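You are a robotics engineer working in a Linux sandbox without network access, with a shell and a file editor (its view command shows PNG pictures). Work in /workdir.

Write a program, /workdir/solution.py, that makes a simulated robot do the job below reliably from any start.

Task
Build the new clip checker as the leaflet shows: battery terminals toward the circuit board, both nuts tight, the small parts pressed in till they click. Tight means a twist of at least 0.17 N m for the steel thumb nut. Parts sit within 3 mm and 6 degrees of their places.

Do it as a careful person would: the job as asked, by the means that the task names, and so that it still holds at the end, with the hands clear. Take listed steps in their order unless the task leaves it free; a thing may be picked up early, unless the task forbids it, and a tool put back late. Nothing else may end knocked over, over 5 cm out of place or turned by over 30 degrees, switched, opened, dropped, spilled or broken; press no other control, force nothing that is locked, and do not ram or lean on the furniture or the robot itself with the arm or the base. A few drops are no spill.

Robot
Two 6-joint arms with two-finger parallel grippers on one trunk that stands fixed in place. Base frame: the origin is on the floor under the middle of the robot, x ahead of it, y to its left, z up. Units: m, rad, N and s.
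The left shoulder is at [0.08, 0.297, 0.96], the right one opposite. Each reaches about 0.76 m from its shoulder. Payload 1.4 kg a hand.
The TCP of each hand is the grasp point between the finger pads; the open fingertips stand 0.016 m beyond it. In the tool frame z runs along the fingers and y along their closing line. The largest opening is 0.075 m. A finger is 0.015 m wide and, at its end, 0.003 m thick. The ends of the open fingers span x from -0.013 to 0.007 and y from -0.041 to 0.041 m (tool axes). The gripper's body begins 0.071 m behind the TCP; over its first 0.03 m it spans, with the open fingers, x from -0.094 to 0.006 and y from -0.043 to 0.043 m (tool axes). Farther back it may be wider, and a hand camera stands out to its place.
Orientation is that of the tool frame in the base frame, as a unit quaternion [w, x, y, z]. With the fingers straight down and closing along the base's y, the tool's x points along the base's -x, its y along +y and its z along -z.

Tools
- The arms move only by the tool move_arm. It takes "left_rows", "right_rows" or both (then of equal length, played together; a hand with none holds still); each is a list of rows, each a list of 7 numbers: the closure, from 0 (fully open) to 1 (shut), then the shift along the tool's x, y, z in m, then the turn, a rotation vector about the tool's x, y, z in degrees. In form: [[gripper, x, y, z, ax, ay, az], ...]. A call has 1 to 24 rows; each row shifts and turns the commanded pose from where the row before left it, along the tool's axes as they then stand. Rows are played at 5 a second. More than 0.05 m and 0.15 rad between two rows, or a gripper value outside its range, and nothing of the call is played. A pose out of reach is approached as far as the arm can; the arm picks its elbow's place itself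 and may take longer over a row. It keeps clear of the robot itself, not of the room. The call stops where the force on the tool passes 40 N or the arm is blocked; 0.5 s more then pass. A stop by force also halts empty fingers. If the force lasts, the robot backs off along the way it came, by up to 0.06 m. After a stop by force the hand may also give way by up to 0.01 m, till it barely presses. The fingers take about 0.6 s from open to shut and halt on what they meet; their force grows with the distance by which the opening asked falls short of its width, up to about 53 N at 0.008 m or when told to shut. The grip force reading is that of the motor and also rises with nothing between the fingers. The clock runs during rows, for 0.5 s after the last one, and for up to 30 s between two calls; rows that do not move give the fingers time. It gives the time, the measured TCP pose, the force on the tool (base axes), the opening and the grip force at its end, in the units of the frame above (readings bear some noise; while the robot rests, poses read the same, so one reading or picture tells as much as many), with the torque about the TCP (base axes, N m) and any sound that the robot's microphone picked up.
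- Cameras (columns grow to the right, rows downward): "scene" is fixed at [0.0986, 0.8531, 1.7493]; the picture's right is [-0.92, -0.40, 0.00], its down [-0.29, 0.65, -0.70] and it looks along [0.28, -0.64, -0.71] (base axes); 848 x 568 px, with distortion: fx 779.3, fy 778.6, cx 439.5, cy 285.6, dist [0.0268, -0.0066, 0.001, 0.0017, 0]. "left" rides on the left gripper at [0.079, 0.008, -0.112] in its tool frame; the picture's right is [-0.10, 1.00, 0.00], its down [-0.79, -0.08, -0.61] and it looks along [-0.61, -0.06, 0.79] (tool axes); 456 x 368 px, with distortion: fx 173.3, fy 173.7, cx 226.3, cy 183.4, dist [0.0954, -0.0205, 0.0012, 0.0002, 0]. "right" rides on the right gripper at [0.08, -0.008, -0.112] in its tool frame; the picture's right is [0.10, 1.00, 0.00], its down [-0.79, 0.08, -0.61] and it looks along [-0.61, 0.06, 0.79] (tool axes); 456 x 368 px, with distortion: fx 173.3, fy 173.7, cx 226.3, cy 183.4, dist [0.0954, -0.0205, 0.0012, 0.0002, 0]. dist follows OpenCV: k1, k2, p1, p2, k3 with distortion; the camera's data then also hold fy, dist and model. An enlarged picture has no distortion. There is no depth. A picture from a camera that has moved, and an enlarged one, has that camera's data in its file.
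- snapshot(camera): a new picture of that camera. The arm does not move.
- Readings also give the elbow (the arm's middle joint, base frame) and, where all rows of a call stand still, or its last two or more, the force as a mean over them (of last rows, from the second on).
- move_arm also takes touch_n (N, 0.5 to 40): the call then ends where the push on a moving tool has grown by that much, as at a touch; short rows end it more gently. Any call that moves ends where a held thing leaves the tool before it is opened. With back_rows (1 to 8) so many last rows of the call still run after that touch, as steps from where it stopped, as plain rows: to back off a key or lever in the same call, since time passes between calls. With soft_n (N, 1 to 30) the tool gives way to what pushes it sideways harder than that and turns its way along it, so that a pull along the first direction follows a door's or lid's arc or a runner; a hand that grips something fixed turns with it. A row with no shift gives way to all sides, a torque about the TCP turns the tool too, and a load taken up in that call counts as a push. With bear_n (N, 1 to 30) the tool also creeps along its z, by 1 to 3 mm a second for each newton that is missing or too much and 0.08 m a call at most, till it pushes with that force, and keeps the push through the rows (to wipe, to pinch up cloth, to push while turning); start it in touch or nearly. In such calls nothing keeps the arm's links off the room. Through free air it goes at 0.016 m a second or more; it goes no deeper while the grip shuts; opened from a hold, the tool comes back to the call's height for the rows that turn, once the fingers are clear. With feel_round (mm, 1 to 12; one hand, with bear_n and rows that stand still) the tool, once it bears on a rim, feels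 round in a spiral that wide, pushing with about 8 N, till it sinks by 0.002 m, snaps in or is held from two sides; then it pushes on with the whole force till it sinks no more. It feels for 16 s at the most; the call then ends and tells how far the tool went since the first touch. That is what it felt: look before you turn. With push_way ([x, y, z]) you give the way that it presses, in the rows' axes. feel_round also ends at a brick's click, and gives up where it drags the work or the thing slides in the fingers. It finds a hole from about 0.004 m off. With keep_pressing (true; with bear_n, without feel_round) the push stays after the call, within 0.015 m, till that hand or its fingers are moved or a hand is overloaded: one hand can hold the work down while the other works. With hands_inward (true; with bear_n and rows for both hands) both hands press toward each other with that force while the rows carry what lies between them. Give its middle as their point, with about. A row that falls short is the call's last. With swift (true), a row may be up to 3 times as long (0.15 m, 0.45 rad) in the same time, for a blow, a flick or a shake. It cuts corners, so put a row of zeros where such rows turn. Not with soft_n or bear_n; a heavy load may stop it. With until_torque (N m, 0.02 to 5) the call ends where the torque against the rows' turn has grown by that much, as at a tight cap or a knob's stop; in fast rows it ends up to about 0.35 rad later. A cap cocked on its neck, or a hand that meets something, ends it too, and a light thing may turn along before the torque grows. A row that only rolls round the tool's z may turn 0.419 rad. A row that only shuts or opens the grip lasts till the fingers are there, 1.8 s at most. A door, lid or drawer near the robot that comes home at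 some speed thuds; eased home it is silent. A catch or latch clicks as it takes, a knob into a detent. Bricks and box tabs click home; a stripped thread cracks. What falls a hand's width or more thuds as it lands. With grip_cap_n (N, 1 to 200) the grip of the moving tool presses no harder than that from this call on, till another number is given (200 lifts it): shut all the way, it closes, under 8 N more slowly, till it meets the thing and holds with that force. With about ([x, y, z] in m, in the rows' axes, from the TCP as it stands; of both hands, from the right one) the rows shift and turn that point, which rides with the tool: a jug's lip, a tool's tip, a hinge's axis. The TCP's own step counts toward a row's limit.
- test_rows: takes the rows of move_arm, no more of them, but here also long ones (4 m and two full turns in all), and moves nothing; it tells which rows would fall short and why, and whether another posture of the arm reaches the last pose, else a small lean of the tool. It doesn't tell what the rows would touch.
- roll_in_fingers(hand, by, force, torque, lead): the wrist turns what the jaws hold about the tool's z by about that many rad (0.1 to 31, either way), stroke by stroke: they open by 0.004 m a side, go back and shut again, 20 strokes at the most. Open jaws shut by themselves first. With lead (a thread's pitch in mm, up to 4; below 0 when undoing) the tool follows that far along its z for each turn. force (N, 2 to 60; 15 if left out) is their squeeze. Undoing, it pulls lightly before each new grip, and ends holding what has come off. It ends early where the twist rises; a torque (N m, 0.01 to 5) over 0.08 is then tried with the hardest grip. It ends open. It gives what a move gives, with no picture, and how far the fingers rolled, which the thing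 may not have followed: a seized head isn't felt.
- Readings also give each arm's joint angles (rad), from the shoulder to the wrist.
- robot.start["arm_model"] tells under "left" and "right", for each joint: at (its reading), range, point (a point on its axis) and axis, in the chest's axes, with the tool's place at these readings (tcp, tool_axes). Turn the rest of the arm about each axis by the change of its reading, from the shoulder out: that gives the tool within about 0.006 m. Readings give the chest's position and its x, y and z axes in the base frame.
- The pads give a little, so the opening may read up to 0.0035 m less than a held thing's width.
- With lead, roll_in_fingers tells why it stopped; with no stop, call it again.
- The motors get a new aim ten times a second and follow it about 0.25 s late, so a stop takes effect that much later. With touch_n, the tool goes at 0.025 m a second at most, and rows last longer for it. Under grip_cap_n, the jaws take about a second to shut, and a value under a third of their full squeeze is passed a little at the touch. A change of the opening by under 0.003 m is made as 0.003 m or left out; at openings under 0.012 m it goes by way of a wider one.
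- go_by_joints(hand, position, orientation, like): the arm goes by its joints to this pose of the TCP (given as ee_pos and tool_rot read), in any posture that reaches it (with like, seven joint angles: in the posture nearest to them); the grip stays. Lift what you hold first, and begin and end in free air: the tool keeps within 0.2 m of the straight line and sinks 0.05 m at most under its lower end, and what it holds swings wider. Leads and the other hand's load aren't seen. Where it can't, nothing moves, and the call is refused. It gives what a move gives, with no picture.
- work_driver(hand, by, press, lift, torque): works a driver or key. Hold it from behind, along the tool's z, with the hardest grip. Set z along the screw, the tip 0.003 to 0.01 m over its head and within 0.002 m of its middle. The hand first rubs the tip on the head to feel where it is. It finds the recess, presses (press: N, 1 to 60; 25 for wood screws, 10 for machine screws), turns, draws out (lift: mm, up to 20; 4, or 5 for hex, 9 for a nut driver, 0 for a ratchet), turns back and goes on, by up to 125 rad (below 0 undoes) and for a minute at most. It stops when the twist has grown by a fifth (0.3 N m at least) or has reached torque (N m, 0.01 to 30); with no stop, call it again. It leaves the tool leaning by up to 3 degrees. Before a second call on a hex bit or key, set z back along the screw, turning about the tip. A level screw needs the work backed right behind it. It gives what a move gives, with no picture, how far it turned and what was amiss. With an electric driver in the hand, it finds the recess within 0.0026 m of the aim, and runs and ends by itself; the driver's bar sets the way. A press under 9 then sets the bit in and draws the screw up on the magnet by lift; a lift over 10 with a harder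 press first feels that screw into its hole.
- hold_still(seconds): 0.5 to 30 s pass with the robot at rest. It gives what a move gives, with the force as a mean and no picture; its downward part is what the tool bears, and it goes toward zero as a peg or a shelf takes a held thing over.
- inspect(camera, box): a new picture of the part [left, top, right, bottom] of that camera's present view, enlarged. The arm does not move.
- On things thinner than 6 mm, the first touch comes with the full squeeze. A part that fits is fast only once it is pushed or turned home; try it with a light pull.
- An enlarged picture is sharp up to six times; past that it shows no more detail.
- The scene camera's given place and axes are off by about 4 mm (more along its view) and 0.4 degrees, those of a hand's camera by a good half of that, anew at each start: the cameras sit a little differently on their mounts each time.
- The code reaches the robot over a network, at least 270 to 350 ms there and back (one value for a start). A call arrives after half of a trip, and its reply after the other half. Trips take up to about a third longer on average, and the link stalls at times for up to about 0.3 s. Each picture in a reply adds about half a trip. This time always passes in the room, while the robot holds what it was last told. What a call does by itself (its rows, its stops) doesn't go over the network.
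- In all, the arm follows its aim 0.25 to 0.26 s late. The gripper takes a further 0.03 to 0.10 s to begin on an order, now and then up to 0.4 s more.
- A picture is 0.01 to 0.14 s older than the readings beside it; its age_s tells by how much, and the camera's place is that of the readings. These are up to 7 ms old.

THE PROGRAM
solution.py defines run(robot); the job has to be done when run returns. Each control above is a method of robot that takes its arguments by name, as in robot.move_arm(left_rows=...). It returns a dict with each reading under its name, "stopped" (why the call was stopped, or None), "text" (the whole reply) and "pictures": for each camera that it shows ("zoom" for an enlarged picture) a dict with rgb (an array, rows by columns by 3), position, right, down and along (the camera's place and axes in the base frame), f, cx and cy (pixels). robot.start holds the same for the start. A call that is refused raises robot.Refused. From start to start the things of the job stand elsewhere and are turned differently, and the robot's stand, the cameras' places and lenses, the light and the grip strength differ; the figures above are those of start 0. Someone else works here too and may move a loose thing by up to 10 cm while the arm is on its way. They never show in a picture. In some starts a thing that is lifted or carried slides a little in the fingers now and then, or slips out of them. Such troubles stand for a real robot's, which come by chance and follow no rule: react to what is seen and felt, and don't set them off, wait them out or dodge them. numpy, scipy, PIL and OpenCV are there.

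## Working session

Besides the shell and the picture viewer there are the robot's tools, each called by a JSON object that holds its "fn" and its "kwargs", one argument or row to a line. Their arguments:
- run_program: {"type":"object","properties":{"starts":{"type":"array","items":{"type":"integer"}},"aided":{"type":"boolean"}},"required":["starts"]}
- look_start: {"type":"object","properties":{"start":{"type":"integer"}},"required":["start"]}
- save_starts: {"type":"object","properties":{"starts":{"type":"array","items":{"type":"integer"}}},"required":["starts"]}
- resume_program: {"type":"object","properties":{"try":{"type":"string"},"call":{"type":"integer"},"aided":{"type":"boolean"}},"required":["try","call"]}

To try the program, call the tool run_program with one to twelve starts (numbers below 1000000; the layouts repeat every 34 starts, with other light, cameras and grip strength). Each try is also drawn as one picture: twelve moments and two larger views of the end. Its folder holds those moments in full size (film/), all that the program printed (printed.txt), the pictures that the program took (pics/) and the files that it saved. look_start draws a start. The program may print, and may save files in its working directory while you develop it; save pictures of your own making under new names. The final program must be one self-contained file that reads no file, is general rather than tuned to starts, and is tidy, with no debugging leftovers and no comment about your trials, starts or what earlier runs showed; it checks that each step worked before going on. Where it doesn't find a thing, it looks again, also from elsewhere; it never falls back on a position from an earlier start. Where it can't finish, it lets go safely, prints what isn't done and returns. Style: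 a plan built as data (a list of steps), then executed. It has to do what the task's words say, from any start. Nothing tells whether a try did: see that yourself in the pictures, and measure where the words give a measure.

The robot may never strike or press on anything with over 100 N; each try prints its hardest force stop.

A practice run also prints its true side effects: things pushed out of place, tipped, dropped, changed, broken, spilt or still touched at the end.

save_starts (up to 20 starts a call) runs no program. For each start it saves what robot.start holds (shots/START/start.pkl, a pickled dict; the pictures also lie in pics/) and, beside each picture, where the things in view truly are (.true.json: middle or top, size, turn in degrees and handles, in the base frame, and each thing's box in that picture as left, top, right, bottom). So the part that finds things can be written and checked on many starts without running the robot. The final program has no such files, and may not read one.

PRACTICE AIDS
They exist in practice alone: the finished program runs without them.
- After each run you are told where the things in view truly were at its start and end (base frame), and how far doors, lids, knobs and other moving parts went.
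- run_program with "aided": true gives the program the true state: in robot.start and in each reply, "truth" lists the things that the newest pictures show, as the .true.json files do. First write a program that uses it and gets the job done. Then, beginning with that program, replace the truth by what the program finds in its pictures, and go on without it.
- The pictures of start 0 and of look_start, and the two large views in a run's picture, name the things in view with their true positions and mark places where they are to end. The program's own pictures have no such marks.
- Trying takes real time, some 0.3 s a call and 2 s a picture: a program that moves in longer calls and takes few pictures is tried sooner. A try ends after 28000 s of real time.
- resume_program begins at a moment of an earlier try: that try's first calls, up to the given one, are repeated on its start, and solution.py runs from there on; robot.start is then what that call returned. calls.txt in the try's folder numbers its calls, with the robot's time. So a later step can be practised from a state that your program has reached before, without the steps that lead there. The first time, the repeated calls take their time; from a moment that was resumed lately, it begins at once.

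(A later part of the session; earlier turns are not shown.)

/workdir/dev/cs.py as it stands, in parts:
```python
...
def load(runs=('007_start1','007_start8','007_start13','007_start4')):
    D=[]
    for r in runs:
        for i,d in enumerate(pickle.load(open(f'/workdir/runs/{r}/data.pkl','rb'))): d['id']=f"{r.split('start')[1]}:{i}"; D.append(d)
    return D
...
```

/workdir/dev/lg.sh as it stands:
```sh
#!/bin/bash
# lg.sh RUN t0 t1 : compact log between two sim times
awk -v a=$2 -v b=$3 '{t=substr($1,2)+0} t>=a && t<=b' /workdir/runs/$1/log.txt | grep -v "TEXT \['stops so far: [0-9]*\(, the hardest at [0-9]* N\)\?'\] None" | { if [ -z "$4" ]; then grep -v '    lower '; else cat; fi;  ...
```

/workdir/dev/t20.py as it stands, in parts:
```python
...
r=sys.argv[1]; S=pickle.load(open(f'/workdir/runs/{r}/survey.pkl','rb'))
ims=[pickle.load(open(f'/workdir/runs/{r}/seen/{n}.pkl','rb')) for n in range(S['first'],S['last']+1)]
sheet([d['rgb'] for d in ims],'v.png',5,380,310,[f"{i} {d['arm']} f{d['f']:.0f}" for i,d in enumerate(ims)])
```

```bash
cd /workdir; W=190 dev/lg.sh 032_start13 2168 2900 | head -130
```

```text
[2168s] fit145 case [197] share 0.81 len 367 at [409.2 88. 750.8] tilt 0.6 moved [ 2.09 -0.2 1.12 -0.51 0.34 -0.26]
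[2168s] fit146 measure nut [196, 197] share 0.66 len 205 at [418.3 17.7 798.7] tilt 1.3 off [ 0.37 -0.31 0.27 1.25 -0.17 0. ]
[2168s] STEP 8 key top cpu 181.3102 real 3749.9098
[2168s] ROUTE key top left cost 1.3093 [0.3 1.01 0. 0. ] direct True lean 0.0023 o34 tip [-2.5 0. 3. ]
[2178s] fit147 sight key top [198] share 0.67 len 147 at [550.6 157.4 747.8] tilt 179.7 moved [-0.37 -0.66 -0.65 0. -0.32 -4.32]
[2191s] at grip: miss [-0.21 -0.2 -0.28 0.02 0.1 -0.09] F [-4.2 1.2 -0.2]
[2194s] shut: opening 16.6 of 18.0 moved [ 0.68 -0.7 0.07 -0.02 0.01 -0.11] grip force 40.6
[2197s] fit148 held key top [199] share 0.70 len 125 at [550.4 155.7 781.9] tilt 179.7 moved [-0.91 0.09 0.3 -0.11 -0.12 0.26] o166
[2197s] give True [364.01 69.5 801.2 ] tilt 0.0 lean 0.1603 o34 q [ 0.81 0.5 1.86 0.71 1.57 -1.84]
[2204s] fit149 held key top [200] share 0.62 len 131 at [364.7 72.1 835.2] tilt 179.6 moved [ 0.2 0.02 -0.34 -0.06 -0.04 0.08] o17
[2204s] fit150 case [201] share 0.61 len 1002 at [407.5 87.5 750.9] tilt 0.4 moved [ 0.36 -0.68 1.16 -0.43 -0.13 -0.29]
[2209s] fit151 held key top [202] share 0.61 len 131 at [362.7 69.2 813.5] tilt 179.6 moved [-0.05 0.01 0.06 -0.09 -0.02 0.14] o17
[2209s] fit152 case [203] share 0.62 len 948 at [406.7 86.7 750.7] tilt 0.6 moved [-0.49 -1.52 0.98 -0.58 -0.04 -0.31]
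[2222s] lowered -1.7682 miss [ 0.1 -0.06 -1.77]
[2225s] press 8 [-1.63 0.42 -2.8 ] [-0.21 0.29 -0.02] F [ 1.9 -1.6 7. ] lag [ 0. 0.04 0.02 0.03 -0.03 0. ]
[2227s] press 12 [-2.34 1.19 -3.8 ] [-0.01 0.6 -0.14] F [ 0.4 -1.5 11.5] lag [ 0. 0.06 0.03 0.03 -0.04 0.01]
[2228s] press 16 [-2.82 0.84 -4.61] [-0.09 0.71 -0. ] F [ 1.3 -0.9 15.7] lag [ 0. 0.08 0.04 0.04 -0.06 0.01]
[2229s] press 20 [-3.65 0.91 -5.33] [ 0.03 0.92 -0.05] F [-1. 0.1 19.3] lag [ 0. 0.09 0.06 0.05 -0.07 0.01]
[2235s] fit153 case [204] share 0.65 len 822 at [407.3 87.5 750.7] tilt 0.5 moved [ 0.13 -0.64 0.97 -0.51 -0. -0.21]
[2246s] fit154 case [205] share 0.58 len 2292 at [409.2 89.4 750.4] tilt 0.5 moved [ 2.02 1.18 0.73 -0.45 0.17 -0.16]
[2246s] fit155 measure key top [204, 205] share 0.62 len 126 at [363.9 69.1 800. ] tilt 0.1 off [ 0.38 -0.13 -1.15 -0.1 -0.01 0. ]
[2253s] fit156 case [206] share 0.60 len 2235 at [407.6 87.8 750.8] tilt 0.5 moved [ 0.49 -0.4 1.05 -0.38 0.27 -0.3 ]
[2271s] press 8 [ 0.2 -0.18 -1.49] [-0.2 -0.12 0.01] F [ 3. -2.1 7.3] lag [ 0. 0.04 0.02 0. 0. -0. ]
[2272s] press 12 [ 0.2 0.05 -2.31] [-0.02 0.1 0.03] F [ 3.4 -2.9 9.1] lag [ 0. 0.05 0.03 -0.01 0. -0. ]
[2274s] press 16 [-0.72 -0.5 -3.01] [-0.03 0.12 -0.11] F [ 0.5 0.3 15.4] lag [-0. 0.07 0.04 -0.01 0. -0. ]
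[2275s] press 20 [-1.26 -0.62 -3.8 ] [-0.17 0.12 -0.13] F [ 0.3 -0.6 19. ] lag [-0. 0.09 0.05 -0.01 0. -0. ]
[2277s] press 24 [-1.59 -1.18 -4.7 ] [-0.17 0.09 -0.23] F [-1.5 1.7 21.8] lag [-0. 0.11 0.06 -0.01 0.01 -0. ]
[2278s] press 28 [-3.12 0.72 -6.29] [ 0.04 0.63 -0.08] F [ 2. -1.9 25.9] lag [-0. 0.13 0.07 -0.02 0.01 -0. ]
[2280s] press 32 [ -4.44 1.71 -10.33] [ 0.49 1.08 -0.11] F [-0.1 -1.4 27.8] lag [-0. 0.14 0.08 -0.04 0.01 -0. ]
[2282s] press 36 [ -4.8 1.78 -11.25] [ 0.36 1.16 -0.08] F [ 0.4 1. 32.1] lag [-0. 0.15 0.09 -0.06 0.01 -0. ]
[2288s] fit157 case [207] share 0.61 len 1694 at [407.7 88.6 750.8] tilt 0.4 moved [ 0.51 0.4 1.14 -0.33 0.24 -0.07]
[2296s] fit158 case [208] share 0.66 len 2069 at [406.2 89.6 750.4] tilt 0.7 moved [-0.96 1.39 0.72 -0.47 0.55 -0.29]
[2296s] fit159 measure key top [207, 208] share 0.63 len 123 at [363.9 69.2 799.8] tilt 0.2 off [-0.05 0.04 -0.27 -0. -0.2 0. ]
[2309s] fit160 case [209] share 0.62 len 1639 at [405.8 90. 750.3] tilt 0.4 moved [-1.34 1.83 0.6 0.22 0.29 -0.02]
[2323s] press 8 [ 0.51 0.51 -0.77] [-0.09 -0.34 0.16] F [-2.3 -2.2 7.1] lag [-0. 0.04 0.02 0. -0.01 -0. ]
[2324s] press 12 [ 0.29 0.09 -1.38] [ 0.06 -0.3 0.11] F [ 0.1 -0.3 11.2] lag [-0. 0.07 0.03 0. -0.01 0. ]
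[2326s] press 16 [-0.29 0.46 -1.7 ] [ 0.03 -0.3 0.21] F [ 1. 3. 17.4] lag [-0. 0.09 0.04 -0. -0.01 -0. ]
[2327s] press 20 [ 0.08 -0.18 -2.31] [ 0.09 -0.2 0.15] F [ 0.5 0.7 20.2] lag [-0. 0.12 0.05 -0. -0.01 0. ]
[2328s] press 24 [-0.23 -0.55 -3.19] [-0.19 -0.1 0.19] F [-0.9 -1. 23.7] lag [-0. 0.14 0.07 -0.01 -0.01 -0. ]
[2331s] press 28 [-1.77 -1.69 -5.02] [-0.4 0.23 0.17] F [-1. 0. 26.7] lag [-0. 0.15 0.08 -0.02 -0.01 -0. ]
[2333s] press 32 [-2.14 -1.26 -5.04] [-0.31 -0.01 0.27] F [ 1.4 1.8 28.5] lag [-0. 0.16 0.07 -0.02 -0.02 -0. ]
[2335s] TEXT ['stops so far: 1', 'stopped in row 7 (right hand): the arm was blocked (hand on something outside); the commanded pose is now the measured one
[2335s] press 36 [0.72 0.44 0.49] [ 0.25 -0.36 0.09] F [2. 2.6 2.3] lag [0. 0. 0. 0. 0. 0.]
[2341s] fit161 case [210] share 0.67 len 1238 at [406.8 89.6 750.9] tilt 0.4 moved [-0.32 1.4 1.16 0.31 0.31 -0.04]
[2356s] fit162 case [211] share 0.64 len 1604 at [406.7 86.6 750.2] tilt 0.7 moved [-0.43 -1.55 0.51 -0.59 0.4 -0.36]
[2356s] fit163 measure key top [210, 211] share 0.69 len 121 at [363.9 69.1 799.8] tilt 0.1 off [ 0.09 -0.06 0.03 0.15 0.12 0. ]
[2370s] fit164 case [212] share 0.57 len 2340 at [407.7 89.4 750.3] tilt 0.3 moved [ 0.52 1.28 0.56 -0.06 0.26 0.08]
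[2385s] press 8 [ 0.28 0.59 -0.3 ] [ 0.06 -0.18 0.02] F [-1.4 -0.3 6.4] lag [-0. 0.04 0.02 0.01 0. -0. ]
[2387s] press 12 [-1.35 1.83 -1.33] [-0.1 -0.18 0.29] F [-5.7 -7. 10.4] lag [-0. 0.06 0.04 0. 0. 0. ]
[2388s] press 16 [ 0.61 -0.14 -1.7 ] [-0.14 -0.01 -0.04] F [-4. -3.5 14.8] lag [-0. 0.09 0.05 -0. 0.01 0. ]
[2390s] press 20 [-1.49 0.79 -2.37] [-0.19 -0.11 0.25] F [-4.6 -4.5 18.6] lag [-0. 0.11 0.06 0. 0.01 0. ]
[2391s] press 24 [-1.19 -1.13 -3.76] [-0.25 -0.08 0.03] F [-0.5 0.9 23.5] lag [-0. 0.14 0.06 0.01 0.01 0. ]
[2394s] press 28 [-1.78 -1.74 -5.19] [-0.55 0.06 0.06] F [-0.6 -0.2 27. ] lag [-0. 0.16 0.08 -0. 0.01 0. ]
[2396s] press 32 [-1.73 -1.59 -5.24] [-0.59 0.1 0.06] F [-0.2 1.2 27.7] lag [-0. 0.15 0.08 -0.01 0.01 0. ]
[2398s] press 36 [-2.44 -1.47 -6.12] [-0.52 0.01 0.14] F [-1.3 -2. 27.2] lag [-0. 0.16 0.08 -0.01 0.01 0. ]
[2404s] fit165 case [213] share 0.56 len 1916 at [407. 90.8 751.3] tilt 0.2 moved [-0.18 2.62 1.63 -0.01 0.23 0.24]
[2415s] fit166 case [214] share 0.67 len 907 at [407. 90.9 751.1] tilt 0.6 moved [-0.2 2.77 1.44 0.6 0.11 0.14]
[2415s] fit167 measure key top [213, 214] share 0.65 len 124 at [364.3 69.7 800. ] tilt 0.5 off [-0.64 0.4 0.17 -0.53 0.29 -0. ]
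[2415s] ROUTE key top right cost 8.3623 [0. 1.35 0. 0. ] direct False lean 0.5198 o34 tip [-2.5 0. 1. ]
[2428s] fit168 case [215] share 0.66 len 1137 at [407.8 90.2 751.7] tilt 0.5 moved [0.63 1.99 1.97 0.46 0.19 0.07]
[2437s] at grip: miss [-0.05 -0.44 -0.85 -0.07 0.18 -0.15] F [3. 5.4 0. ]
[2439s] shut: opening 16.6 of 18.0 moved [-0.72 -0.39 -1.02 -0.14 0.22 -0.19] grip force 42.4
[2442s] fit169 held key top [216] share 0.67 len 123 at [365.1 70.4 836.6] tilt 179.9 moved [ 0.04 -0.01 -0.55 -0.19 0.83 -0.04] o166
[2442s] give False [408. -80. 758.2] tilt 0.0 lean 0.8554 o34 q [0.44 0.7 1.74 0.73 1.55 1.98]
[2453s] fit170 held key top [217] share 0.76 len 123 at [406.6 -78.4 792.2] tilt 179.7 moved [-0.15 -0. 0.27 0.04 -0.01 -0.27] o166
[2471s] fit171 sight key top [218] share 0.69 len 146 at [405.6 -80.3 758.7] tilt 179.9 moved [-0.59 0.62 0.52 0.11 -0.1 3.53]
[2476s] lead key top 0.59 [405.68 -81.21 758.92]
[2489s] fit172 key top [220, 221] share 0.75 len 135 at [405.3 -80.9 757.2] tilt 0.5 lead key top ways [74.56 15.89 12.46] rivals {}
[2489s] missing []
[2489s] ROUTE key top right cost 1.0124 [0. 1.01 0. 0. ] direct True lean 0.0011 o34 tip [-2.5 0. 3. ]
[2498s] fit173 sight key top [222] share 0.69 len 145 at [405.6 -80.3 759.2] tilt 179.7 moved [ 0.93 0.37 0.98 0.26 -0.08 4.7 ]
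[2506s] at grip: miss [ 0.49 0.05 0.89 0.04 -0.09 -0.11] F [ 0.3 -0.9 0.6]
[2509s] shut: opening 16.6 of 18.0 moved [-0.72 -0.48 -1.12 -0.11 -0.07 0.08] grip force 41.5
[2512s] fit174 held key top [223] share 0.75 len 125 at [406.3 -79.7 794.6] tilt 179.7 moved [ 0.65 -0.02 -0.28 0.05 -0.04 0.01] o166
[2512s] give True [364.01 69.5 801.2 ] tilt 0.0 lean 0.0638 o34 q [ 0.96 0.89 1.2 1.06 1.54 -1.69]
[2519s] fit175 held key top [224] share 0.67 len 124 at [366.1 70.6 841.2] tilt 179.6 moved [ 0.05 0. -0.08 0.01 -0. -0.05] o166
[2519s] fit176 case [225] share 0.64 len 1162 at [407.6 90.1 751.7] tilt 0.3 moved [0.48 1.94 1.95 0.33 0.02 0.12]
[2524s] fit177 held key top [226] share 0.66 len 124 at [363.7 71.3 812.9] tilt 179.8 moved [-0.02 0.01 0.06 -0.05 0.06 0.16] o166
[2524s] fit178 case [227] share 0.64 len 1072 at [407.4 90.4 751.4] tilt 0.4 moved [0.29 2.18 1.66 0.35 0.04 0.15]
[2543s] lowered -1.6827 miss [-1.09 0.64 -1.68]
[2546s] press 8 [-1.09 -0.32 -2.58] [-0.16 0.3 -0.08] F [-4.5 -6.2 6.5] lag [-0. 0.04 0.03 -0. -0.03 -0. ]
[2548s] press 12 [-2.94 0.88 -3.4 ] [-0.17 0.46 0.14] F [-2.1 -2.4 11.7] lag [-0. 0.06 0.04 -0.01 -0.04 -0. ]
[2549s] press 16 [-1.69 -0.16 -3.82] [-0.19 0.47 -0.05] F [ 0.2 0. 16.2] lag [-0. 0.09 0.05 -0.01 -0.06 -0. ]
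[2551s] press 20 [-2.04 -0.55 -4.55] [-0.3 0.56 -0.05] F [-0.4 0.6 19.3] lag [-0. 0.11 0.07 -0.01 -0.08 -0. ]
[2557s] fit179 case [228] share 0.65 len 851 at [407.6 90. 751.9] tilt 0.4 moved [0.48 1.86 2.18 0.43 0.07 0.1 ]
[2572s] fit180 case [229] share 0.58 len 2084 at [408.6 88. 750.2] tilt 0.7 moved [ 1.46 -0.19 0.5 -0.61 0.29 -0.07]
[2572s] fit181 measure key top [228, 229] share 0.62 len 123 at [363.9 69.2 800. ] tilt 0.4 off [ 0.32 -0.06 -1.16 0.39 -0.04 0. ]
[2590s] fit182 case [230] share 0.66 len 1030 at [406.7 90.9 751. ] tilt 0.5 moved [-0.49 2.73 1.26 0.44 0.14 0.28]
[2602s] press 8 [-0.98 0.1 -1.11] [-0.15 0.34 0.09] F [-0.7 0.6 7.6] lag [-0. 0.04 0.03 -0.01 -0.01 0. ]
[2604s] press 12 [-2.52 0.86 -1.74] [-0.5 0.48 0.27] F [-5.3 -6.4 10.2] lag [-0. 0.06 0.05 -0.02 -0.01 -0. ]
[2605s] press 16 [-1.85 0.43 -1.93] [-0.29 0.42 0.13] F [ 0.9 0.7 15.2] lag [-0. 0.08 0.06 -0.02 -0.01 -0. ]
[2607s] press 20 [-1.49 -0.38 -2.91] [-0.37 0.18 0.05] F [ 0.3 0.5 19.4] lag [-0. 0.11 0.06 -0.01 -0.02 -0. ]
[2608s] press 24 [-2.02 -0.61 -3.43] [-0.69 0.33 0.12] F [-2.6 -2.5 22.6] lag [-0. 0.13 0.09 -0.02 -0.03 -0. ]
[2610s] press 28 [-3.54 -1.9 -5.44] [-0.9 0.5 0.17] F [-1.8 -1.6 26.7] lag [-0. 0.15 0.09 -0.02 -0.03 -0. ]
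[2613s] press 32 [-3.5 -2.13 -5.73] [-1.05 0.6 0.05] F [-1.8 -1.8 25.8] lag [-0. 0.15 0.1 -0.04 -0.03 -0.01]
[2615s] press 36 [-3.6 -2. -6.12] [-1.02 0.58 0.07] F [-2.5 -0.8 26.6] lag [-0. 0.15 0.09 -0.04 -0.03 -0.01]
[2621s] fit183 case [231] share 0.66 len 783 at [406.8 90.3 752.1] tilt 0.5 moved [-0.31 2.13 2.4 0.45 0.14 0.21]
[2636s] fit184 case [232] share 0.58 len 2074 at [408.3 88. 750.3] tilt 0.7 moved [ 1.15 -0.14 0.61 -0.58 0.35 -0.15]
[2636s] fit185 measure key top [231, 232] share 0.63 len 122 at [363.8 69.2 800.1] tilt 0.5 off [ 0.02 -0.15 0.05 -0.83 0.32 0. ]
[2644s] fit186 case [233] share 0.61 len 2033 at [407.8 89.8 750.2] tilt 0.6 moved [ 0.69 1.63 0.52 -0.48 0.39 -0.23]
[2660s] press 8 [-0.96 0.87 -1.58] [0.23 0.67 0.14] F [-4. 4.6 7.4] lag [ 0. 0.03 0.03 -0. 0.01 -0. ]
[2662s] press 12 [-1.12 1.02 -2.45] [0.3 0.58 0.13] F [-3.4 1.1 11.4] lag [ 0. 0.05 0.04 -0. 0.01 -0. ]
[2663s] press 16 [-1.23 0.69 -3.04] [0.18 0.61 0.1 ] F [-0.1 -1.4 16. ] lag [ 0. 0.07 0.05 0. 0.01 -0. ]
[2664s] press 20 [-2.51 -0.1 -3.95] [ 0.23 0.7 -0.11] F [ 0.7 -0.7 21. ] lag [-0. 0.09 0.06 0. 0.02 -0. ]
[2666s] press 24 [-3.65 1.71 -5.64] [ 0.47 1. -0. ] F [ 0.2 -1. 24.7] lag [-0. 0.1 0.07 0. 0.02 -0. ]
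[2667s] press 28 [-4.16 1.38 -7.88] [ 0.61 1.14 -0.1 ] F [ 1.7 -3.1 28.2] lag [-0. 0.12 0.09 -0. 0.02 -0. ]
[2669s] press 32 [ -6.7 1.63 -11.08] [ 0.81 1.38 -0.33] F [-3. 2.8 29.6] lag [-0.01 0.14 0.09 -0. 0.02 -0. ]
[2671s] press 36 [ -5.8 1.72 -11.45] [ 0.74 1.37 -0.19] F [ 0.7 -2. 35.3] lag [-0. 0.15 0.1 -0.02 0.02 -0. ]
[2677s] fit187 case [234] share 0.59 len 1741 at [407.4 89.7 750.1] tilt 0.7 moved [ 0.26 1.57 0.43 -0.43 0.5 -0.26]
[2685s] fit188 case [235] share 0.72 len 1038 at [408.1 88.2 750.3] tilt 0.6 moved [ 0.98 0.07 0.62 -0.45 0.37 -0.15]
[2685s] fit189 measure key top [234, 235] share 0.65 len 121 at [364.2 69.1 799.8] tilt 0.1 off [ 0.05 0.38 -0.34 0.51 -0.31 -0. ]
[2698s] fit190 case [236] share 0.62 len 2397 at [407.2 90.8 750.9] tilt 0.2 moved [0. 2.6 1.18 0.21 0.13 0.26]
[2712s] press 8 [-0.24 -0.03 -1.11] [-0.2 0.08 0.07] F [-2.3 -3.1 7.5] lag [-0. 0.04 0.03 -0.01 0.01 -0. ]
[2714s] press 12 [-1.99 0.82 -1.64] [-0.28 0.13 0.3 ] F [-2.1 -2.2 11.7] lag [-0. 0.06 0.04 -0.02 0.01 -0. ]
[2715s] press 16 [ 0.04 -0.94 -1.98] [-0.33 0.03 0.01] F [-2.1 -1.1 16.1] lag [-0. 0.09 0.05 -0.02 0.01 -0. ]
[2716s] press 20 [-1.93 0.15 -2.95] [-0.52 0.19 0.27] F [-4.7 -4.3 18.3] lag [-0. 0.11 0.07 -0.03 0.01 -0. ]
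[2718s] press 24 [-1.69 -0.32 -3.65] [-0.53 0.23 0.21] F [-4.6 -3.7 22.7] lag [-0. 0.13 0.08 -0.04 0.02 -0. ]
[2720s] press 28 [-2.1 -1.86 -5.14] [-0.59 0.55 0.17] F [-3.4 -1.4 25.6] lag [-0. 0.15 0.09 -0.04 0.03 0. ]
[2722s] press 32 [-2.69 -2.15 -5.54] [-0.83 0.65 0.23] F [-0.5 -0.3 27.4] lag [-0. 0.15 0.09 -0.06 0.03 -0. ]
[2725s] press 36 [-2.19 -2.17 -5.35] [-0.62 0.58 0.15] F [-2. -2.1 26.8] lag [-0. 0.15 0.09 -0.06 0.03 0. ]
[2730s] fit191 case [237] share 0.61 len 1865 at [407.9 90.7 751.4] tilt 0.2 moved [0.75 2.54 1.7 0.19 0.04 0.17]
[2738s] fit192 case [238] share 0.66 len 868 at [407.4 91.4 751.6] tilt 0.7 moved [0.2 3.27 1.95 0.65 0.05 0.28]
[2738s] fit193 measure key top [237, 238] share 0.63 len 123 at [364.2 69.1 800.1] tilt 0.6 off [ 0.04 0.01 0.37 -0.66 0.32 0. ]
[2738s] ROUTE key top left cost 8.3638 [0. 1.35 0. 0. ] direct False lean 0.6491 o34 tip [-2.5 0. 1. ]
[2764s] fit194 case [239] share 0.64 len 1100 at [408. 88. 750.2] tilt 0.5 moved [ 0.81 -0.2 0.48 -0.55 -0.02 -0.04]
[2771s] at grip: miss [0.27 0.05 0.44 0.3 0.34 0.15] F [ 0. -0.8 0.8]
[2773s] shut: opening 16.6 of 18.0 moved [-0.09 0.78 -1.17 0.41 0.43 -0.1 ] grip force 43.0
[2776s] fit195 held key top [240] share 0.65 len 129 at [366.5 69.4 834. ] tilt 179.6 moved [ 0.51 0.15 -1.37 -0.84 0.5 0.19] o166
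[2776s] give False [400. 256. 758.2] tilt 0.0 lean 0.9756 o34 q [ 0.3 0.48 2.11 0.49 1.56 -1.82]
[2782s] fit196 held key top [241] share 0.69 len 127 at [401.8 254.4 793.2] tilt 179.9 moved [-0.29 -0.04 0.57 -0.05 0.16 0.41] o166
```

```bash
cd /workdir; cat dev/src/e_bench.py; cat dev/fs.py; cat dev/sv.py | head -40
```

```text
# ---------------------------------------------------------------- The parts and the bench

HALF_TURN = [np.eye(3), rot(2, np.pi)]
SPINS = list(rot(2, np.arange(24) * 15 * DEG))
UPRIGHT, ON_END, ON_SIDE, UPSIDE_DOWN = np.eye(3), rot(1, np.pi / 2), rot(0, np.pi / 2), rot(1, np.pi)
ANY_FACE = [UPRIGHT, ON_END, ON_SIDE, UPSIDE_DOWN]


@dataclass(eq=False)
class Kind:
    """A sort of part: its shape and tint, the turns that leave it as it was, and the faces it can rest on.

    The tint tells how much redder and bluer than white it is, and lightest how light it may be beside white.
    The fingers take it by a box of the size grip about grip_at (mm), and stay above floor (mm) if it has one.
    """
    shape: Shape
    tint: tuple
    symmetry: list
    rests: list
    grip: tuple
    grip_at: tuple = (0, 0, 0)
    floor: float = None
    squeeze: float = 30
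    lightest: float = np.inf

    @property
    def round(self):
        return len(self.symmetry) >= len(SPINS)

    def colour_miss(self, picture, points):
        """How far the colour at some points of a picture is from this kind's, which glare may pale."""
        colour = picture.colour(points)
        level = np.log((colour + 10) / (picture.white + 10))
        miss = norm(level[::2] - level[1] - np.linspace(0.45, 1.05, 13)[:, None] * self.tint, axis=1).min()
        return miss + max(colour.mean() / picture.white.mean() - self.lightest, 0)

    def has_colour(self, pictures, T):
        return any(self.colour_miss(picture, move(T, 0.7 * self.shape.points)) < 0.14 for picture in pictures)

    @cached_property
    def look_alikes(self):
        """The turns about the part's middle that change how it lies, but hardly its outline."""
        size, middle = self.shape.high - self.shape.low, shift(*(self.shape.high + self.shape.low) / 2)
        turns = Rotation.create_group('O').as_matrix().round()
        turns = sorted((R for R in turns if abs(abs(R) @ size - size).max() < 3.5 * MM), key=lambda R: -np.trace(R))
        return middle @ pose(self.distinct(turns)) @ inv(middle)

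    def distinct(self, turns):
        """Those of the turns that the part's symmetry does not make the same as an earlier one."""
        found = {}
        for R in turns:
            alike = (R @ np.array(self.symmetry))[:, :, 2 * self.round:].round(3)
            found.setdefault(min(tuple(S.ravel()) for S in alike), R)
        return np.array(list(found.values()))

    def resembles(self, other):
        return self.tint == other.tint and abs(self.shape.radius - other.shape.radius) < 5 * MM

    def nearest(self, T, wanted):
        """Of the poses that look like T, the one that is turned least from wanted."""
        alike = T @ pose(self.symmetry)
        T = alike[np.argmax(np.sum(alike[:, :3, :3] * wanted[:3, :3], (1, 2)))]
        return nudge(pose(wanted[:3, :3], T[:3, 3]), np.r_[0, 0, 0, swing(wanted[:3, 2], T[:3, 2])]) if self.round else T

    @lru_cache(None)
    def orientations(self, step, tilts=()):
        """All distinct ways to lie on a face or tilted from it by one of the tilts, step degrees apart."""
        leans = [np.eye(3)] + [rot(axis, sign * tilt * DEG) for tilt in tilts
                               for axis, sign in ([(1, 1), (1, -1)] if self.round else grid([0, 1], [1, -1]))]
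        return self.distinct(rot(2, yaw * DEG) @ lean @ rest
                             for lean, rest, yaw in itertools.product(leans, self.rests, np.arange(0, 360, step)))

    def levelled(self, T, within):
        """The pose turned to lie flat on a face, if it is within so many degrees of that."""
        ups = np.array([rest[2] @ alike for rest in self.rests for alike in self.symmetry])
        up = ups[np.argmax(ups @ T[2, :3])]
        if self.round and abs(up[2]) < 0.5:
            up = unit(T[2, :3] * (1, 1, 0))
        turn = swing(T[:3, :3] @ up, UP)
        return nudge(T, np.r_[0, 0, 0, turn]) if norm(turn) < within * DEG else None

    def resting(self, R, place, level):
        """Poses with these orientations over a place, with their lowest point on a level."""
        return pose(R, np.r_[place[:2], level] - UP * (R[..., 2, :] @ self.shape.points.T).min(-1)[..., None])


def both_ways(symmetry):
    return symmetry + [R @ rot(0, np.pi) for R in symmetry]


GREY = (0.03, 0.0)
KINDS = {
    'panel': Kind(PANEL, GREY, [UPRIGHT], [UPRIGHT], (37.8, 35.7, 11), (-25, 18, 9), floor=5, squeeze=45),
    'circuit board': Kind(BOARD, (-0.5, -0.42), [UPRIGHT], [UPRIGHT], (14.8, 21.8, 16.6), (-13.6, 0, 10.3), floor=7.4),
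    'battery': Kind(BATTERY, GREY, both_ways([UPRIGHT]), [UPRIGHT, ON_SIDE], (46, 26, 17), (-1.5, 0, 0)),
    'ballast': Kind(BALLAST, GREY, both_ways(HALF_TURN), [UPRIGHT, ON_SIDE], (50, 30, 16), squeeze=45),
    'nest': Kind(NEST, (-0.29, 0.23), HALF_TURN, ANY_FACE, (30, 28, 22.6), squeeze=45),
    'nut': Kind(NUT, GREY, SPINS, [UPRIGHT, ON_END, UPSIDE_DOWN], (24.4, 24.4, 9), (0, 0, 2)),
    'rocker': Kind(ROCKER, GREY, HALF_TURN, ANY_FACE, (22, 15, 15), (0, 0, -1.5), squeeze=45, lightest=0.6),
    'relay': Kind(RELAY, (0.62, -0.88), HALF_TURN, ANY_FACE, (15, 19, 18), squeeze=45),
    'key top': Kind(KEY, (-0.46, 0.56), both_ways(SPINS), [UPRIGHT, ON_END], (18, 18, 15), squeeze=45),
    'buzzer': Kind(BUZZER, GREY, SPINS, [UPRIGHT, ON_END, UPSIDE_DOWN], (16, 16, 15), (0, 0, 0.5), squeeze=45,
                   lightest=0.62),
    **{colour + ' lens': Kind(LENS, tint, SPINS, [UPRIGHT, ON_END, UPSIDE_DOWN], (14, 14, 13), (0, 0, -1.6), squeeze=45)
       for colour, tint in (('red', (1.2, -0.13)), ('green', (-0.96, -0.63)), ('orange', (0.37, -1.2)))},
}


@dataclass(eq=False)
class Part:
    """A loose part: its pose if that is known, where it was last seen, and the grips that failed on it."""
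    name: str
    pose: np.ndarray = None
    last: np.ndarray = None
    failed: list = field(default_factory=list)

    def lose(self):
        self.pose, self.last = None, self.last if self.pose is None else self.pose[:3, 3]

    @property
    def kind(self):
        return KINDS[self.name]


def slabs(sizes):
    """Boxes that stand on the table, each from its length, width, top, x and y."""
    return Shape(*[boxed(length, width, [(0, -10), (0, top), (None, top)], x, y) for length, width, top, x, y in sizes])


# Heights of the table and of the mat that carries the case; what stands round the case, in its frame.
TABLE, MAT = 0.740, 0.7497
MAT_SIZE, MAT_MIDDLE = np.array([510, 310]), np.array([0, -45])
WORK_AREA, WIDER_AREA = np.array([[[-310, -250], [305, 188]], [[-390, -258], [385, 215]]]) * MM
CORNER_BLOCKS = slabs([(36, 13, 13, 75 * i, 66.5 * j) for i, j in grid([-1, 1], [-1, 1])]
                      + [(13, 36, 13, 86.5 * i, 55 * j) for i, j in grid([-1, 1], [-1, 1])])
MAT_SLAB = slabs([(*MAT_SIZE, 0, *MAT_MIDDLE)])
SURROUNDINGS = slabs([(220, 220, 30, -388, -48), (170, 190, 90, -390, -48), (220, 210, 32, 386, -55)]
                     + [(620, 300, 25 * k, 40, 325 + 10 * k) for k in range(1, 14)])
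SHELF_FRONT, SHELF_TOP, TALLEST_PART = 0.166, 0.862, 0.021


class Relief:
    """The height of everything on the bench, a cell to a millimetre.

    Its layers are exact, grown a little (near), grown more (wide), and high enough for a part anywhere (safe).
    """
    CORNER, CELLS = np.array([-0.2, -0.8]), np.array([1300, 1600])

    def __init__(self, things, surroundings=(), clearing=None):
        """clearing is a point round which the surroundings are known to leave the table bare."""
        self.exact = np.full(self.CELLS, TABLE, np.float32)
        self.draw(surroundings)
        if clearing is not None:
            cv2.circle(self.exact, self.cells(clearing)[::-1].tolist(), 32, TABLE, -1)
        self.draw(things)
        self.exact[:int((SHELF_FRONT - self.CORNER[0]) / MM)] = SHELF_TOP
        for shoulder in self.cells(np.array([(0.06, 0.3), (0.06, -0.3)])):
            cv2.circle(self.exact, shoulder[::-1].tolist(), 65, 1.0, -1)
        self.near, self.wide = (cv2.dilate(self.exact, cv2.getStructuringElement(cv2.MORPH_ELLIPSE, (n, n)))
                                for n in (5, 13))
        self.safe = np.maximum(self.wide, MAT + TALLEST_PART)

    def draw(self, things):
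        tops = [quad for shape, T in things for quad in move(T, shape.quads)[shape.normals @ T[2, :3] > 0.05]]
        for quad in sorted(tops, key=lambda quad: quad[:, 2].max()):
            cv2.fillConvexPoly(self.exact, self.cells(quad)[:, ::-1].astype(np.int32), float(quad[:, 2].max()))

    def cells(self, points):
        return np.clip(((points[..., :2] - self.CORNER) / MM + 0.5).astype(int), 0, self.CELLS - 1)

    def height(self, layer, points):
        cells = self.cells(points)
        return layer[cells[..., 0], cells[..., 1]]

    def gap(self, layer, T, points):
        """How far points, carried by each pose, stay above a layer."""
        points = move(T, points)
        return (points[..., 2] - self.height(layer, points)).min(-1)

    def room(self, arm, tools, opening, layer):
        """The gap under the fingers' ends, by the given layer, and under the rest of the hand, for each pose."""
        ends, rest = hand_points(round(opening / MM))
        wrists = links(arm.side, inverse(arm.side, tools))[0]
        return self.gap(layer, tools, ends), np.minimum(self.gap(self.wide, tools, rest),
                                                        self.gap(self.wide, wrists, WRIST_MOTORS))


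class Bench:
    """What is known of the things on the table: the loose parts, and the case with all that is built into it."""

    def __init__(self, parts):
        self.parts, self.case = parts, None
        self.assembly, self.seats = CASE, {'case': np.eye(4)}

    def build_in(self, part, seat):
        """Notes that a part now sits at this pose in the case's frame."""
        self.parts.remove(part)
        self.seats[part.name] = seat
        self.assembly = Shape(*self.assembly.lofts, *[move(seat, rings) for rings in part.kind.shape.lofts])

    def things(self, without=None):
        loose = [(part.kind.shape, part.pose) for part in self.parts if part.pose is not None and part is not without]
        return [(self.assembly, self.case)] + loose

    def relief(self, without=None, clearing=None):
        if without is not None and without.pose is not None:
            clearing = without.pose[:3, 3]
        return Relief(self.things(without) + [(CORNER_BLOCKS, self.case), (MAT_SLAB, self.case)],
                      [(SURROUNDINGS, self.case)], clearing)

    def over_case(self, point, border=0.0):
        return bool((abs(move(inv(self.case), point)[:2]) < CASE.high[:2] + border).all())

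    def within(self, area, points):
        places = move(inv(self.case), points)[..., :2]
        return ((places > area[0]) & (places < area[1])).all(-1)

    def mat_depth(self, point):
        """How far a point lies inside the mat's rim; below zero outside it."""
        return (MAT_SIZE * MM / 2 - abs(move(inv(self.case), point)[..., :2] - MAT_MIDDLE * MM)).min(-1)

"""fs.py RUN n1 n2 ... : sheet of fit overlays -> dev/v.png"""
import sys,glob,cv2,numpy as np
def sheet(files,out='/workdir/dev/v.png',h=300,W=1500):
    rows=[[]]
    for f in files:
        im=cv2.imread(f); s=min(h/im.shape[0],500/im.shape[1]); im=cv2.resize(im,None,fx=s,fy=s,interpolation=cv2.INTER_AREA if s<1 else cv2.INTER_CUBIC)
        im=np.pad(im,((0,h-im.shape[0]+2),(0,3),(0,0))); cv2.putText(im,f.split('/')[-1][:-4],(3,14),0,0.5,(0,255,255),1)
        if sum(i.shape[1] for i in rows[-1])+im.shape[1]>W: rows.append([])
        rows[-1].append(im)
    rows=[np.hstack(r) for r in rows]; w=max(r.shape[1] for r in rows)
    cv2.imwrite(out,np.vstack([np.pad(r,((0,0),(0,w-r.shape[1]),(0,0))) for r in rows]))
if __name__=='__main__':
    run=sorted(glob.glob(f'/workdir/runs/{sys.argv[1]}*'))[0]
    sheet([f for n in sys.argv[2:] for f in sorted(glob.glob(f'{run}/fits/{n}_*.jpg'))])
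"""survey data helpers"""
import pickle,glob,sys,time,os
os.environ.setdefault('OMP_NUM_THREADS','1'); os.environ.setdefault('OPENBLAS_NUM_THREADS','1')
os.makedirs('/tmp/m',exist_ok=True); os.chdir('/tmp/m'); sys.path.insert(0,'/workdir/dev')
from sol import *
import tr
from cs import sheet
NAMES={'ballast block':'ballast','block battery':'battery','circuit board':'circuit board','checker panel':'panel','plug-in relay':'relay','buzzer':'buzzer','test nest':'nest','rocker unit':'rocker','test key top':'key top','orange lamp lens':'orange lens','green lamp lens':'green lens','red lamp lens':'red lens','steel thumb nut':'nut'}
RUNS={int(r.split('start')[1]):r for r in sorted(glob.glob('/workdir/runs/01[01]_start*')) if os.path.exists(r+'/survey.pkl')}
def seen(run,n,white=None):
    d=pickle.load(open(f'{run}/seen/{n}.pkl','rb')); p=Picture(d['rgb'],d['f'],d['centre'],d['camera'],white[d['arm']] if white else d['white']); p.number=n; p.arm=d['arm']; p.tool=d['tool']; p.opening=d['opening']
    p.hand=(fingers(d['opening']),d['tool'])
    return p
def truth(st,case):
    M=case@inv(pose(rot(2,-np.pi/2),[*tr.case_xy(tr.things(st)),MAT]))
    return [(NAMES[t['name']],move(M,np.array(t['centre'],float)),t) for t in tr.parts(st)]
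def survey(st):
    S=pickle.load(open(RUNS[st]+'/survey.pkl','rb'))
    return S,[seen(RUNS[st],n,S['white']) for n in range(S['first'],S['last']+1)],truth(st,S['case'])
```

```bash
cd /workdir; for r in 032_start6 032_start8 032_start19 032_start17; do echo == $r; grep "key top" runs/$r/log.txt | cut -c1-190 | head -14; done
```

```text
== 032_start6
[225s c97] lead key top 0.58 [374.03  53.89 760.71]
[346s c128] fit9 key top pics [56, 57] share 0.68 len 133 at [376.   53.5 758.8] tilt 0.7 lead key top ways [63.92  4.84  3.72] rivals {}
[2598s c1254] STEP 8 key top cpu 175.9254 real 4751.5764
[2598s c1254] ROUTE key top left cost 1.2782 [0.   1.01 0.27 0.  ] direct True lean 0.0019 opening 0.034 tip [-2.5  0.   3. ]
[2612s c1258] fit167 sight key top pics [213] share 0.67 len 144 at [377.   52.8 759.3] tilt 179.4 moved [ 0.54 -0.76  1.12 -0.41  0.38  0.8 ]
[2631s c1271] fit168 held key top pics [214] share 0.70 len 125 at [375.5  51.7 795.6] tilt 179.1 moved [-0.18  0.11 -0.77  0.06  0.14 -0.24] opening 0.0166
[2644s c1274] fit169 held key top pics [215] share 0.71 len 125 at [557.5 236.3 798.4] tilt 179.6 moved [-0.1  -0.02  0.2  -0.02  0.18 -0.06] opening 0.0166
[2660s c1286] fit170 sight key top pics [216] share 0.66 len 144 at [559.4 239.1 758.5] tilt 179.6 moved [ 0.24 -0.39  0.3   0.07 -0.4  -1.01]
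[2660s c1286] ROUTE key top left cost 1.2782 [0.   1.01 0.27 0.  ] direct True lean 0.0 opening 0.034 tip [-2.5  0.   3. ]
[2671s c1289] fit171 sight key top pics [217] share 0.72 len 143 at [559.7 239.9 758.3] tilt 179.9 moved [ 0.29  0.88  0.11 -0.14 -0.01  0.01]
[2687s c1298] fit172 held key top pics [218] share 0.71 len 127 at [558.2 240.1 793. ] tilt 179.4 moved [-0.09  0.11  0.34 -0.35  0.12  0.1 ] opening 0.0166
[2695s c1302] fit173 held key top pics [219] share 0.66 len 126 at [513.   54.4 842.4] tilt 179.7 moved [ 0.1  -0.   -0.2   0.1  -0.11 -0.06] opening 0.0166
[2700s c1305] fit175 held key top pics [221] share 0.65 len 127 at [512.9  51.9 816.5] tilt 179.8 moved [ 0.02  0.01 -0.02  0.01  0.07  0.14] opening 0.0166
[2714s c1317] fit177 held key top pics [223] share 0.66 len 126 at [512.7  51.2 817.9] tilt 179.1 moved [ 0.03 -0.   -0.05  0.05 -0.01  0.03] opening 0.0166
== 032_start8
[243s c99] lead key top 0.62 [253.24  23.01 748.68]
[433s c155] fit12 key top pics [62, 63] share 0.74 len 138 at [254.3  20.9 750.3] tilt 1.0 lead key top ways [73.76 11.26  9.44] rivals {}
[2170s c1044] STEP 8 key top cpu 171.2275 real 3664.8925
[2170s c1044] ROUTE key top left cost 2.4093 [0.08 2.04 0.3  0.  ] direct True lean 10.0006 opening 0.034 tip [ 4.75  0.   -1.85]
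[2180s c1047] fit144 sight key top pics [194] share 0.59 len 144 at [251.9  20.9 750.3] tilt 179.4 moved [-2.6  -0.18  1.77 -0.19  0.52  3.61]
[2195s c1056] fit145 held key top pics [195] share 0.62 len 124 at [251.9  22.4 783.9] tilt 179.1 moved [ 0.29  0.04  0.21  0.56  0.14 -0.04] opening 0.0166
[2202s c1059] fit146 held key top pics [196] share 0.72 len 125 at [417.9 106.3 831.2] tilt 179.2 moved [-0.12  0.01  0.2  -0.2  -0.01 -0.12] opening 0.0166
[2206s c1062] fit148 held key top pics [198] share 0.72 len 124 at [420.6 106.3 812.3] tilt 179.5 moved [ 0.08  0.02 -0.12 -0.05  0.01 -0.19] opening 0.0166
[2241s c1087] fit152 measure key top pics [200, 201] share 0.63 len 135 at [422.  105.5 801.4] tilt 0.5 off [ 0.09  0.28  0.21 -0.11  0.45 -0.  ]
== 032_start19
[233s c95] lead key top 0.52 [548.1  -89.12 756.76]
[406s c141] fit12 key top pics [62, 63] share 0.70 len 134 at [548.2 -88.2 757.5] tilt 0.0 lead key top ways [67.34 11.81  2.35] rivals {}
[2889s c1333] STEP 8 key top cpu 258.5002 real 5161.8743
[2889s c1333] ROUTE key top right cost 1.7729 [0.26 1.16 0.36 0.  ] direct True lean 10.0 opening 0.034 tip [3.97 0.   2.35]
[2906s c1338] fit194 sight key top pics [240] share 0.58 len 143 at [549.2 -87.4 757.2] tilt 179.9 moved [ 0.95  0.78 -1.03  0.13 -0.04  0.25]
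[2928s c1352] fit195 held key top pics [241] share 0.58 len 129 at [549.3 -88.8 790.8] tilt 179.9 moved [-0.81  0.07 -1.58 -0.1   0.03  0.03] opening 0.0167
[2937s c1354] fit196 held key top pics [242] share 0.57 len 128 at [385.3 -74.3 793. ] tilt 179.6 moved [ 0.22 -0.01 -0.37 -0.02 -0.01  0.08] opening 0.0167
[2956s c1368] fit197 sight key top pics [243] share 0.59 len 143 at [385.3 -72.5 758. ] tilt 179.8 moved [ 1.53 -1.59 -0.16  0.13  0.15  0.2 ]
[2956s c1368] ROUTE key top left cost 1.0178 [-0.    1.01  0.01  0.  ] direct True lean 0.0 opening 0.034 tip [-2.5  0.   3. ]
[2970s c1372] fit198 sight key top pics [244] share 0.62 len 145 at [384.  -75.1 759.4] tilt 179.4 moved [-1.28 -2.65  1.23 -0.56  0.23 -3.63]
[2991s c1385] fit199 held key top pics [245] share 0.66 len 120 at [384.7 -74.8 794.8] tilt 179.3 moved [-1.08  0.02 -0.47 -0.19  0.26  0.16] opening 0.0165
[3001s c1388] fit200 held key top pics [246] share 0.62 len 120 at [471.6  10.9 838.3] tilt 177.3 moved [ 0.1  -0.   -0.19  0.14  0.19 -0.34] opening 0.0165
[3006s c1391] fit202 held key top pics [248] share 0.60 len 119 at [474.   10.6 813.7] tilt 176.8 moved [ 0.09  0.02 -0.17 -0.06 -0.07 -0.06] opening 0.0165
== 032_start17
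[241s c96] lead key top 0.63 [359.48 311.82 747.8 ]
[279s c100] fit4 key top pics [46, 47] share 0.74 len 122 at [359.6 311.  749.2] tilt 89.7 lead key top ways [65.67 24.58 11.73] rivals {}
[4230s c2094] STEP 8 key top cpu 373.7498 real 7131.1891
[4230s c2094] ROUTE key top left cost 15.2513 [1.55 1.16  inf 0.  ] direct False lean 28.0005 opening 0.034 tip [ 2.41  0.   -1.85]
[4249s c2099] fit308 sight key top pics [367] share 0.72 len 121 at [358.7 312.  748.3] tilt 89.6 moved [-0.76  1.33 -0.64 -0.42  0.13  0.12]
[4264s c2107] fit309 held key top pics [368] share 0.70 len 101 at [360.1 311.8 781.2] tilt 88.1 moved [-1.24  0.48  0.24  0.06 -1.58 -0.12] opening 0.0166
[4275s c2111] fit310 held key top pics [369] share 0.77 len 103 at [378.2 153.5 794.4] tilt 14.3 moved [ 0.43 -0.15 -0.12 -0.56  2.44 -0.27] opening 0.0168
[4297s c2127] fit311 sight key top pics [370] share 0.67 len 126 at [377.8 151.3 757.4] tilt 0.4 moved [-1.97  0.02 -0.82  0.36  0.26  2.65]
[4297s c2127] ROUTE key top left cost 1.0088 [-0.    1.01  0.    0.  ] direct True lean 0.0 opening 0.034 tip [-2.5  0.   3. ]
[4312s c2132] fit312 sight key top pics [371] share 0.66 len 146 at [379.2 150.7 758.9] tilt 179.6 moved [ 1.45 -0.59  0.7  -0.34 -0.23 -4.2 ]
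[4334s c2146] fit313 held key top pics [372] share 0.72 len 119 at [377.1 148.8 787.9] tilt 179.9 moved [-0.71  0.05  1.    0.03  0.11  0.03] opening 0.0164
[4342s c2149] fit314 held key top pics [373] share 0.70 len 119 at [463.3   9.1 834. ] tilt 179.8 moved [-0.01 -0.   -0.    0.02  0.07 -0.13] opening 0.0164
[4347s c2152] fit316 held key top pics [375] share 0.67 len 119 at [460.    5.3 808. ] tilt 179.8 moved [ 0.07 -0.   -0.1   0.06  0.02 -0.12] opening 0.0164
[4398s c2189] fit320 measure key top pics [377, 378] share 0.65 len 128 at [460.6   8.7 800.1] tilt 0.2 off [ 0.21  0.53 -1.14 -0.19 -0.12 -0.  ]
```

```bash
cd /workdir/dev; cat > t50.py <<'EOF'
import pickle,cv2,numpy as np
L=[('032_start13',198),('032_start13',222),('032_start17',371),('032_start6',213),('032_start8',194),('032_start19',240)]
ims=[]
for r,n in L:
    d=pickle.load(open(f'/workdir/runs/{r}/seen/{n}.pkl','rb'))
    im=d['rgb'][...,::-1].copy(); print(r,n,im.shape,d['f'])
    b=im[...,0].astype(int)-im[...,2]
    m=b>40; ys,xs=np.nonzero(m); cy,cx=int(np.median(ys)),int(np.median(xs))
    s=int(d['f']*0.115)
    im=np.pad(im,((s,s),(s,s),(0,0)))[cy:cy+2*s,cx:cx+2*s]
    im=cv2.resize(im,(490,490),interpolation=cv2.INTER_CUBIC)
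    cv2.putText(im,f'{r} {n}',(3,14),0,0.5,(0,255,255),1)
    ims.append(im)
cv2.imwrite('v.png',np.vstack([np.hstack(ims[:3]),np.hstack(ims[3:])]))
EOF
python3 t50.py
```

```text
032_start13 198 (373, 456, 3) 1044.2
032_start13 222 (373, 456, 3) 1044.2
032_start17 371 (373, 456, 3) 1044.2
032_start6 213 (373, 456, 3) 1044.2
032_start8 194 (373, 456, 3) 1044.2
032_start19 240 (373, 456, 3) 1044.2
```

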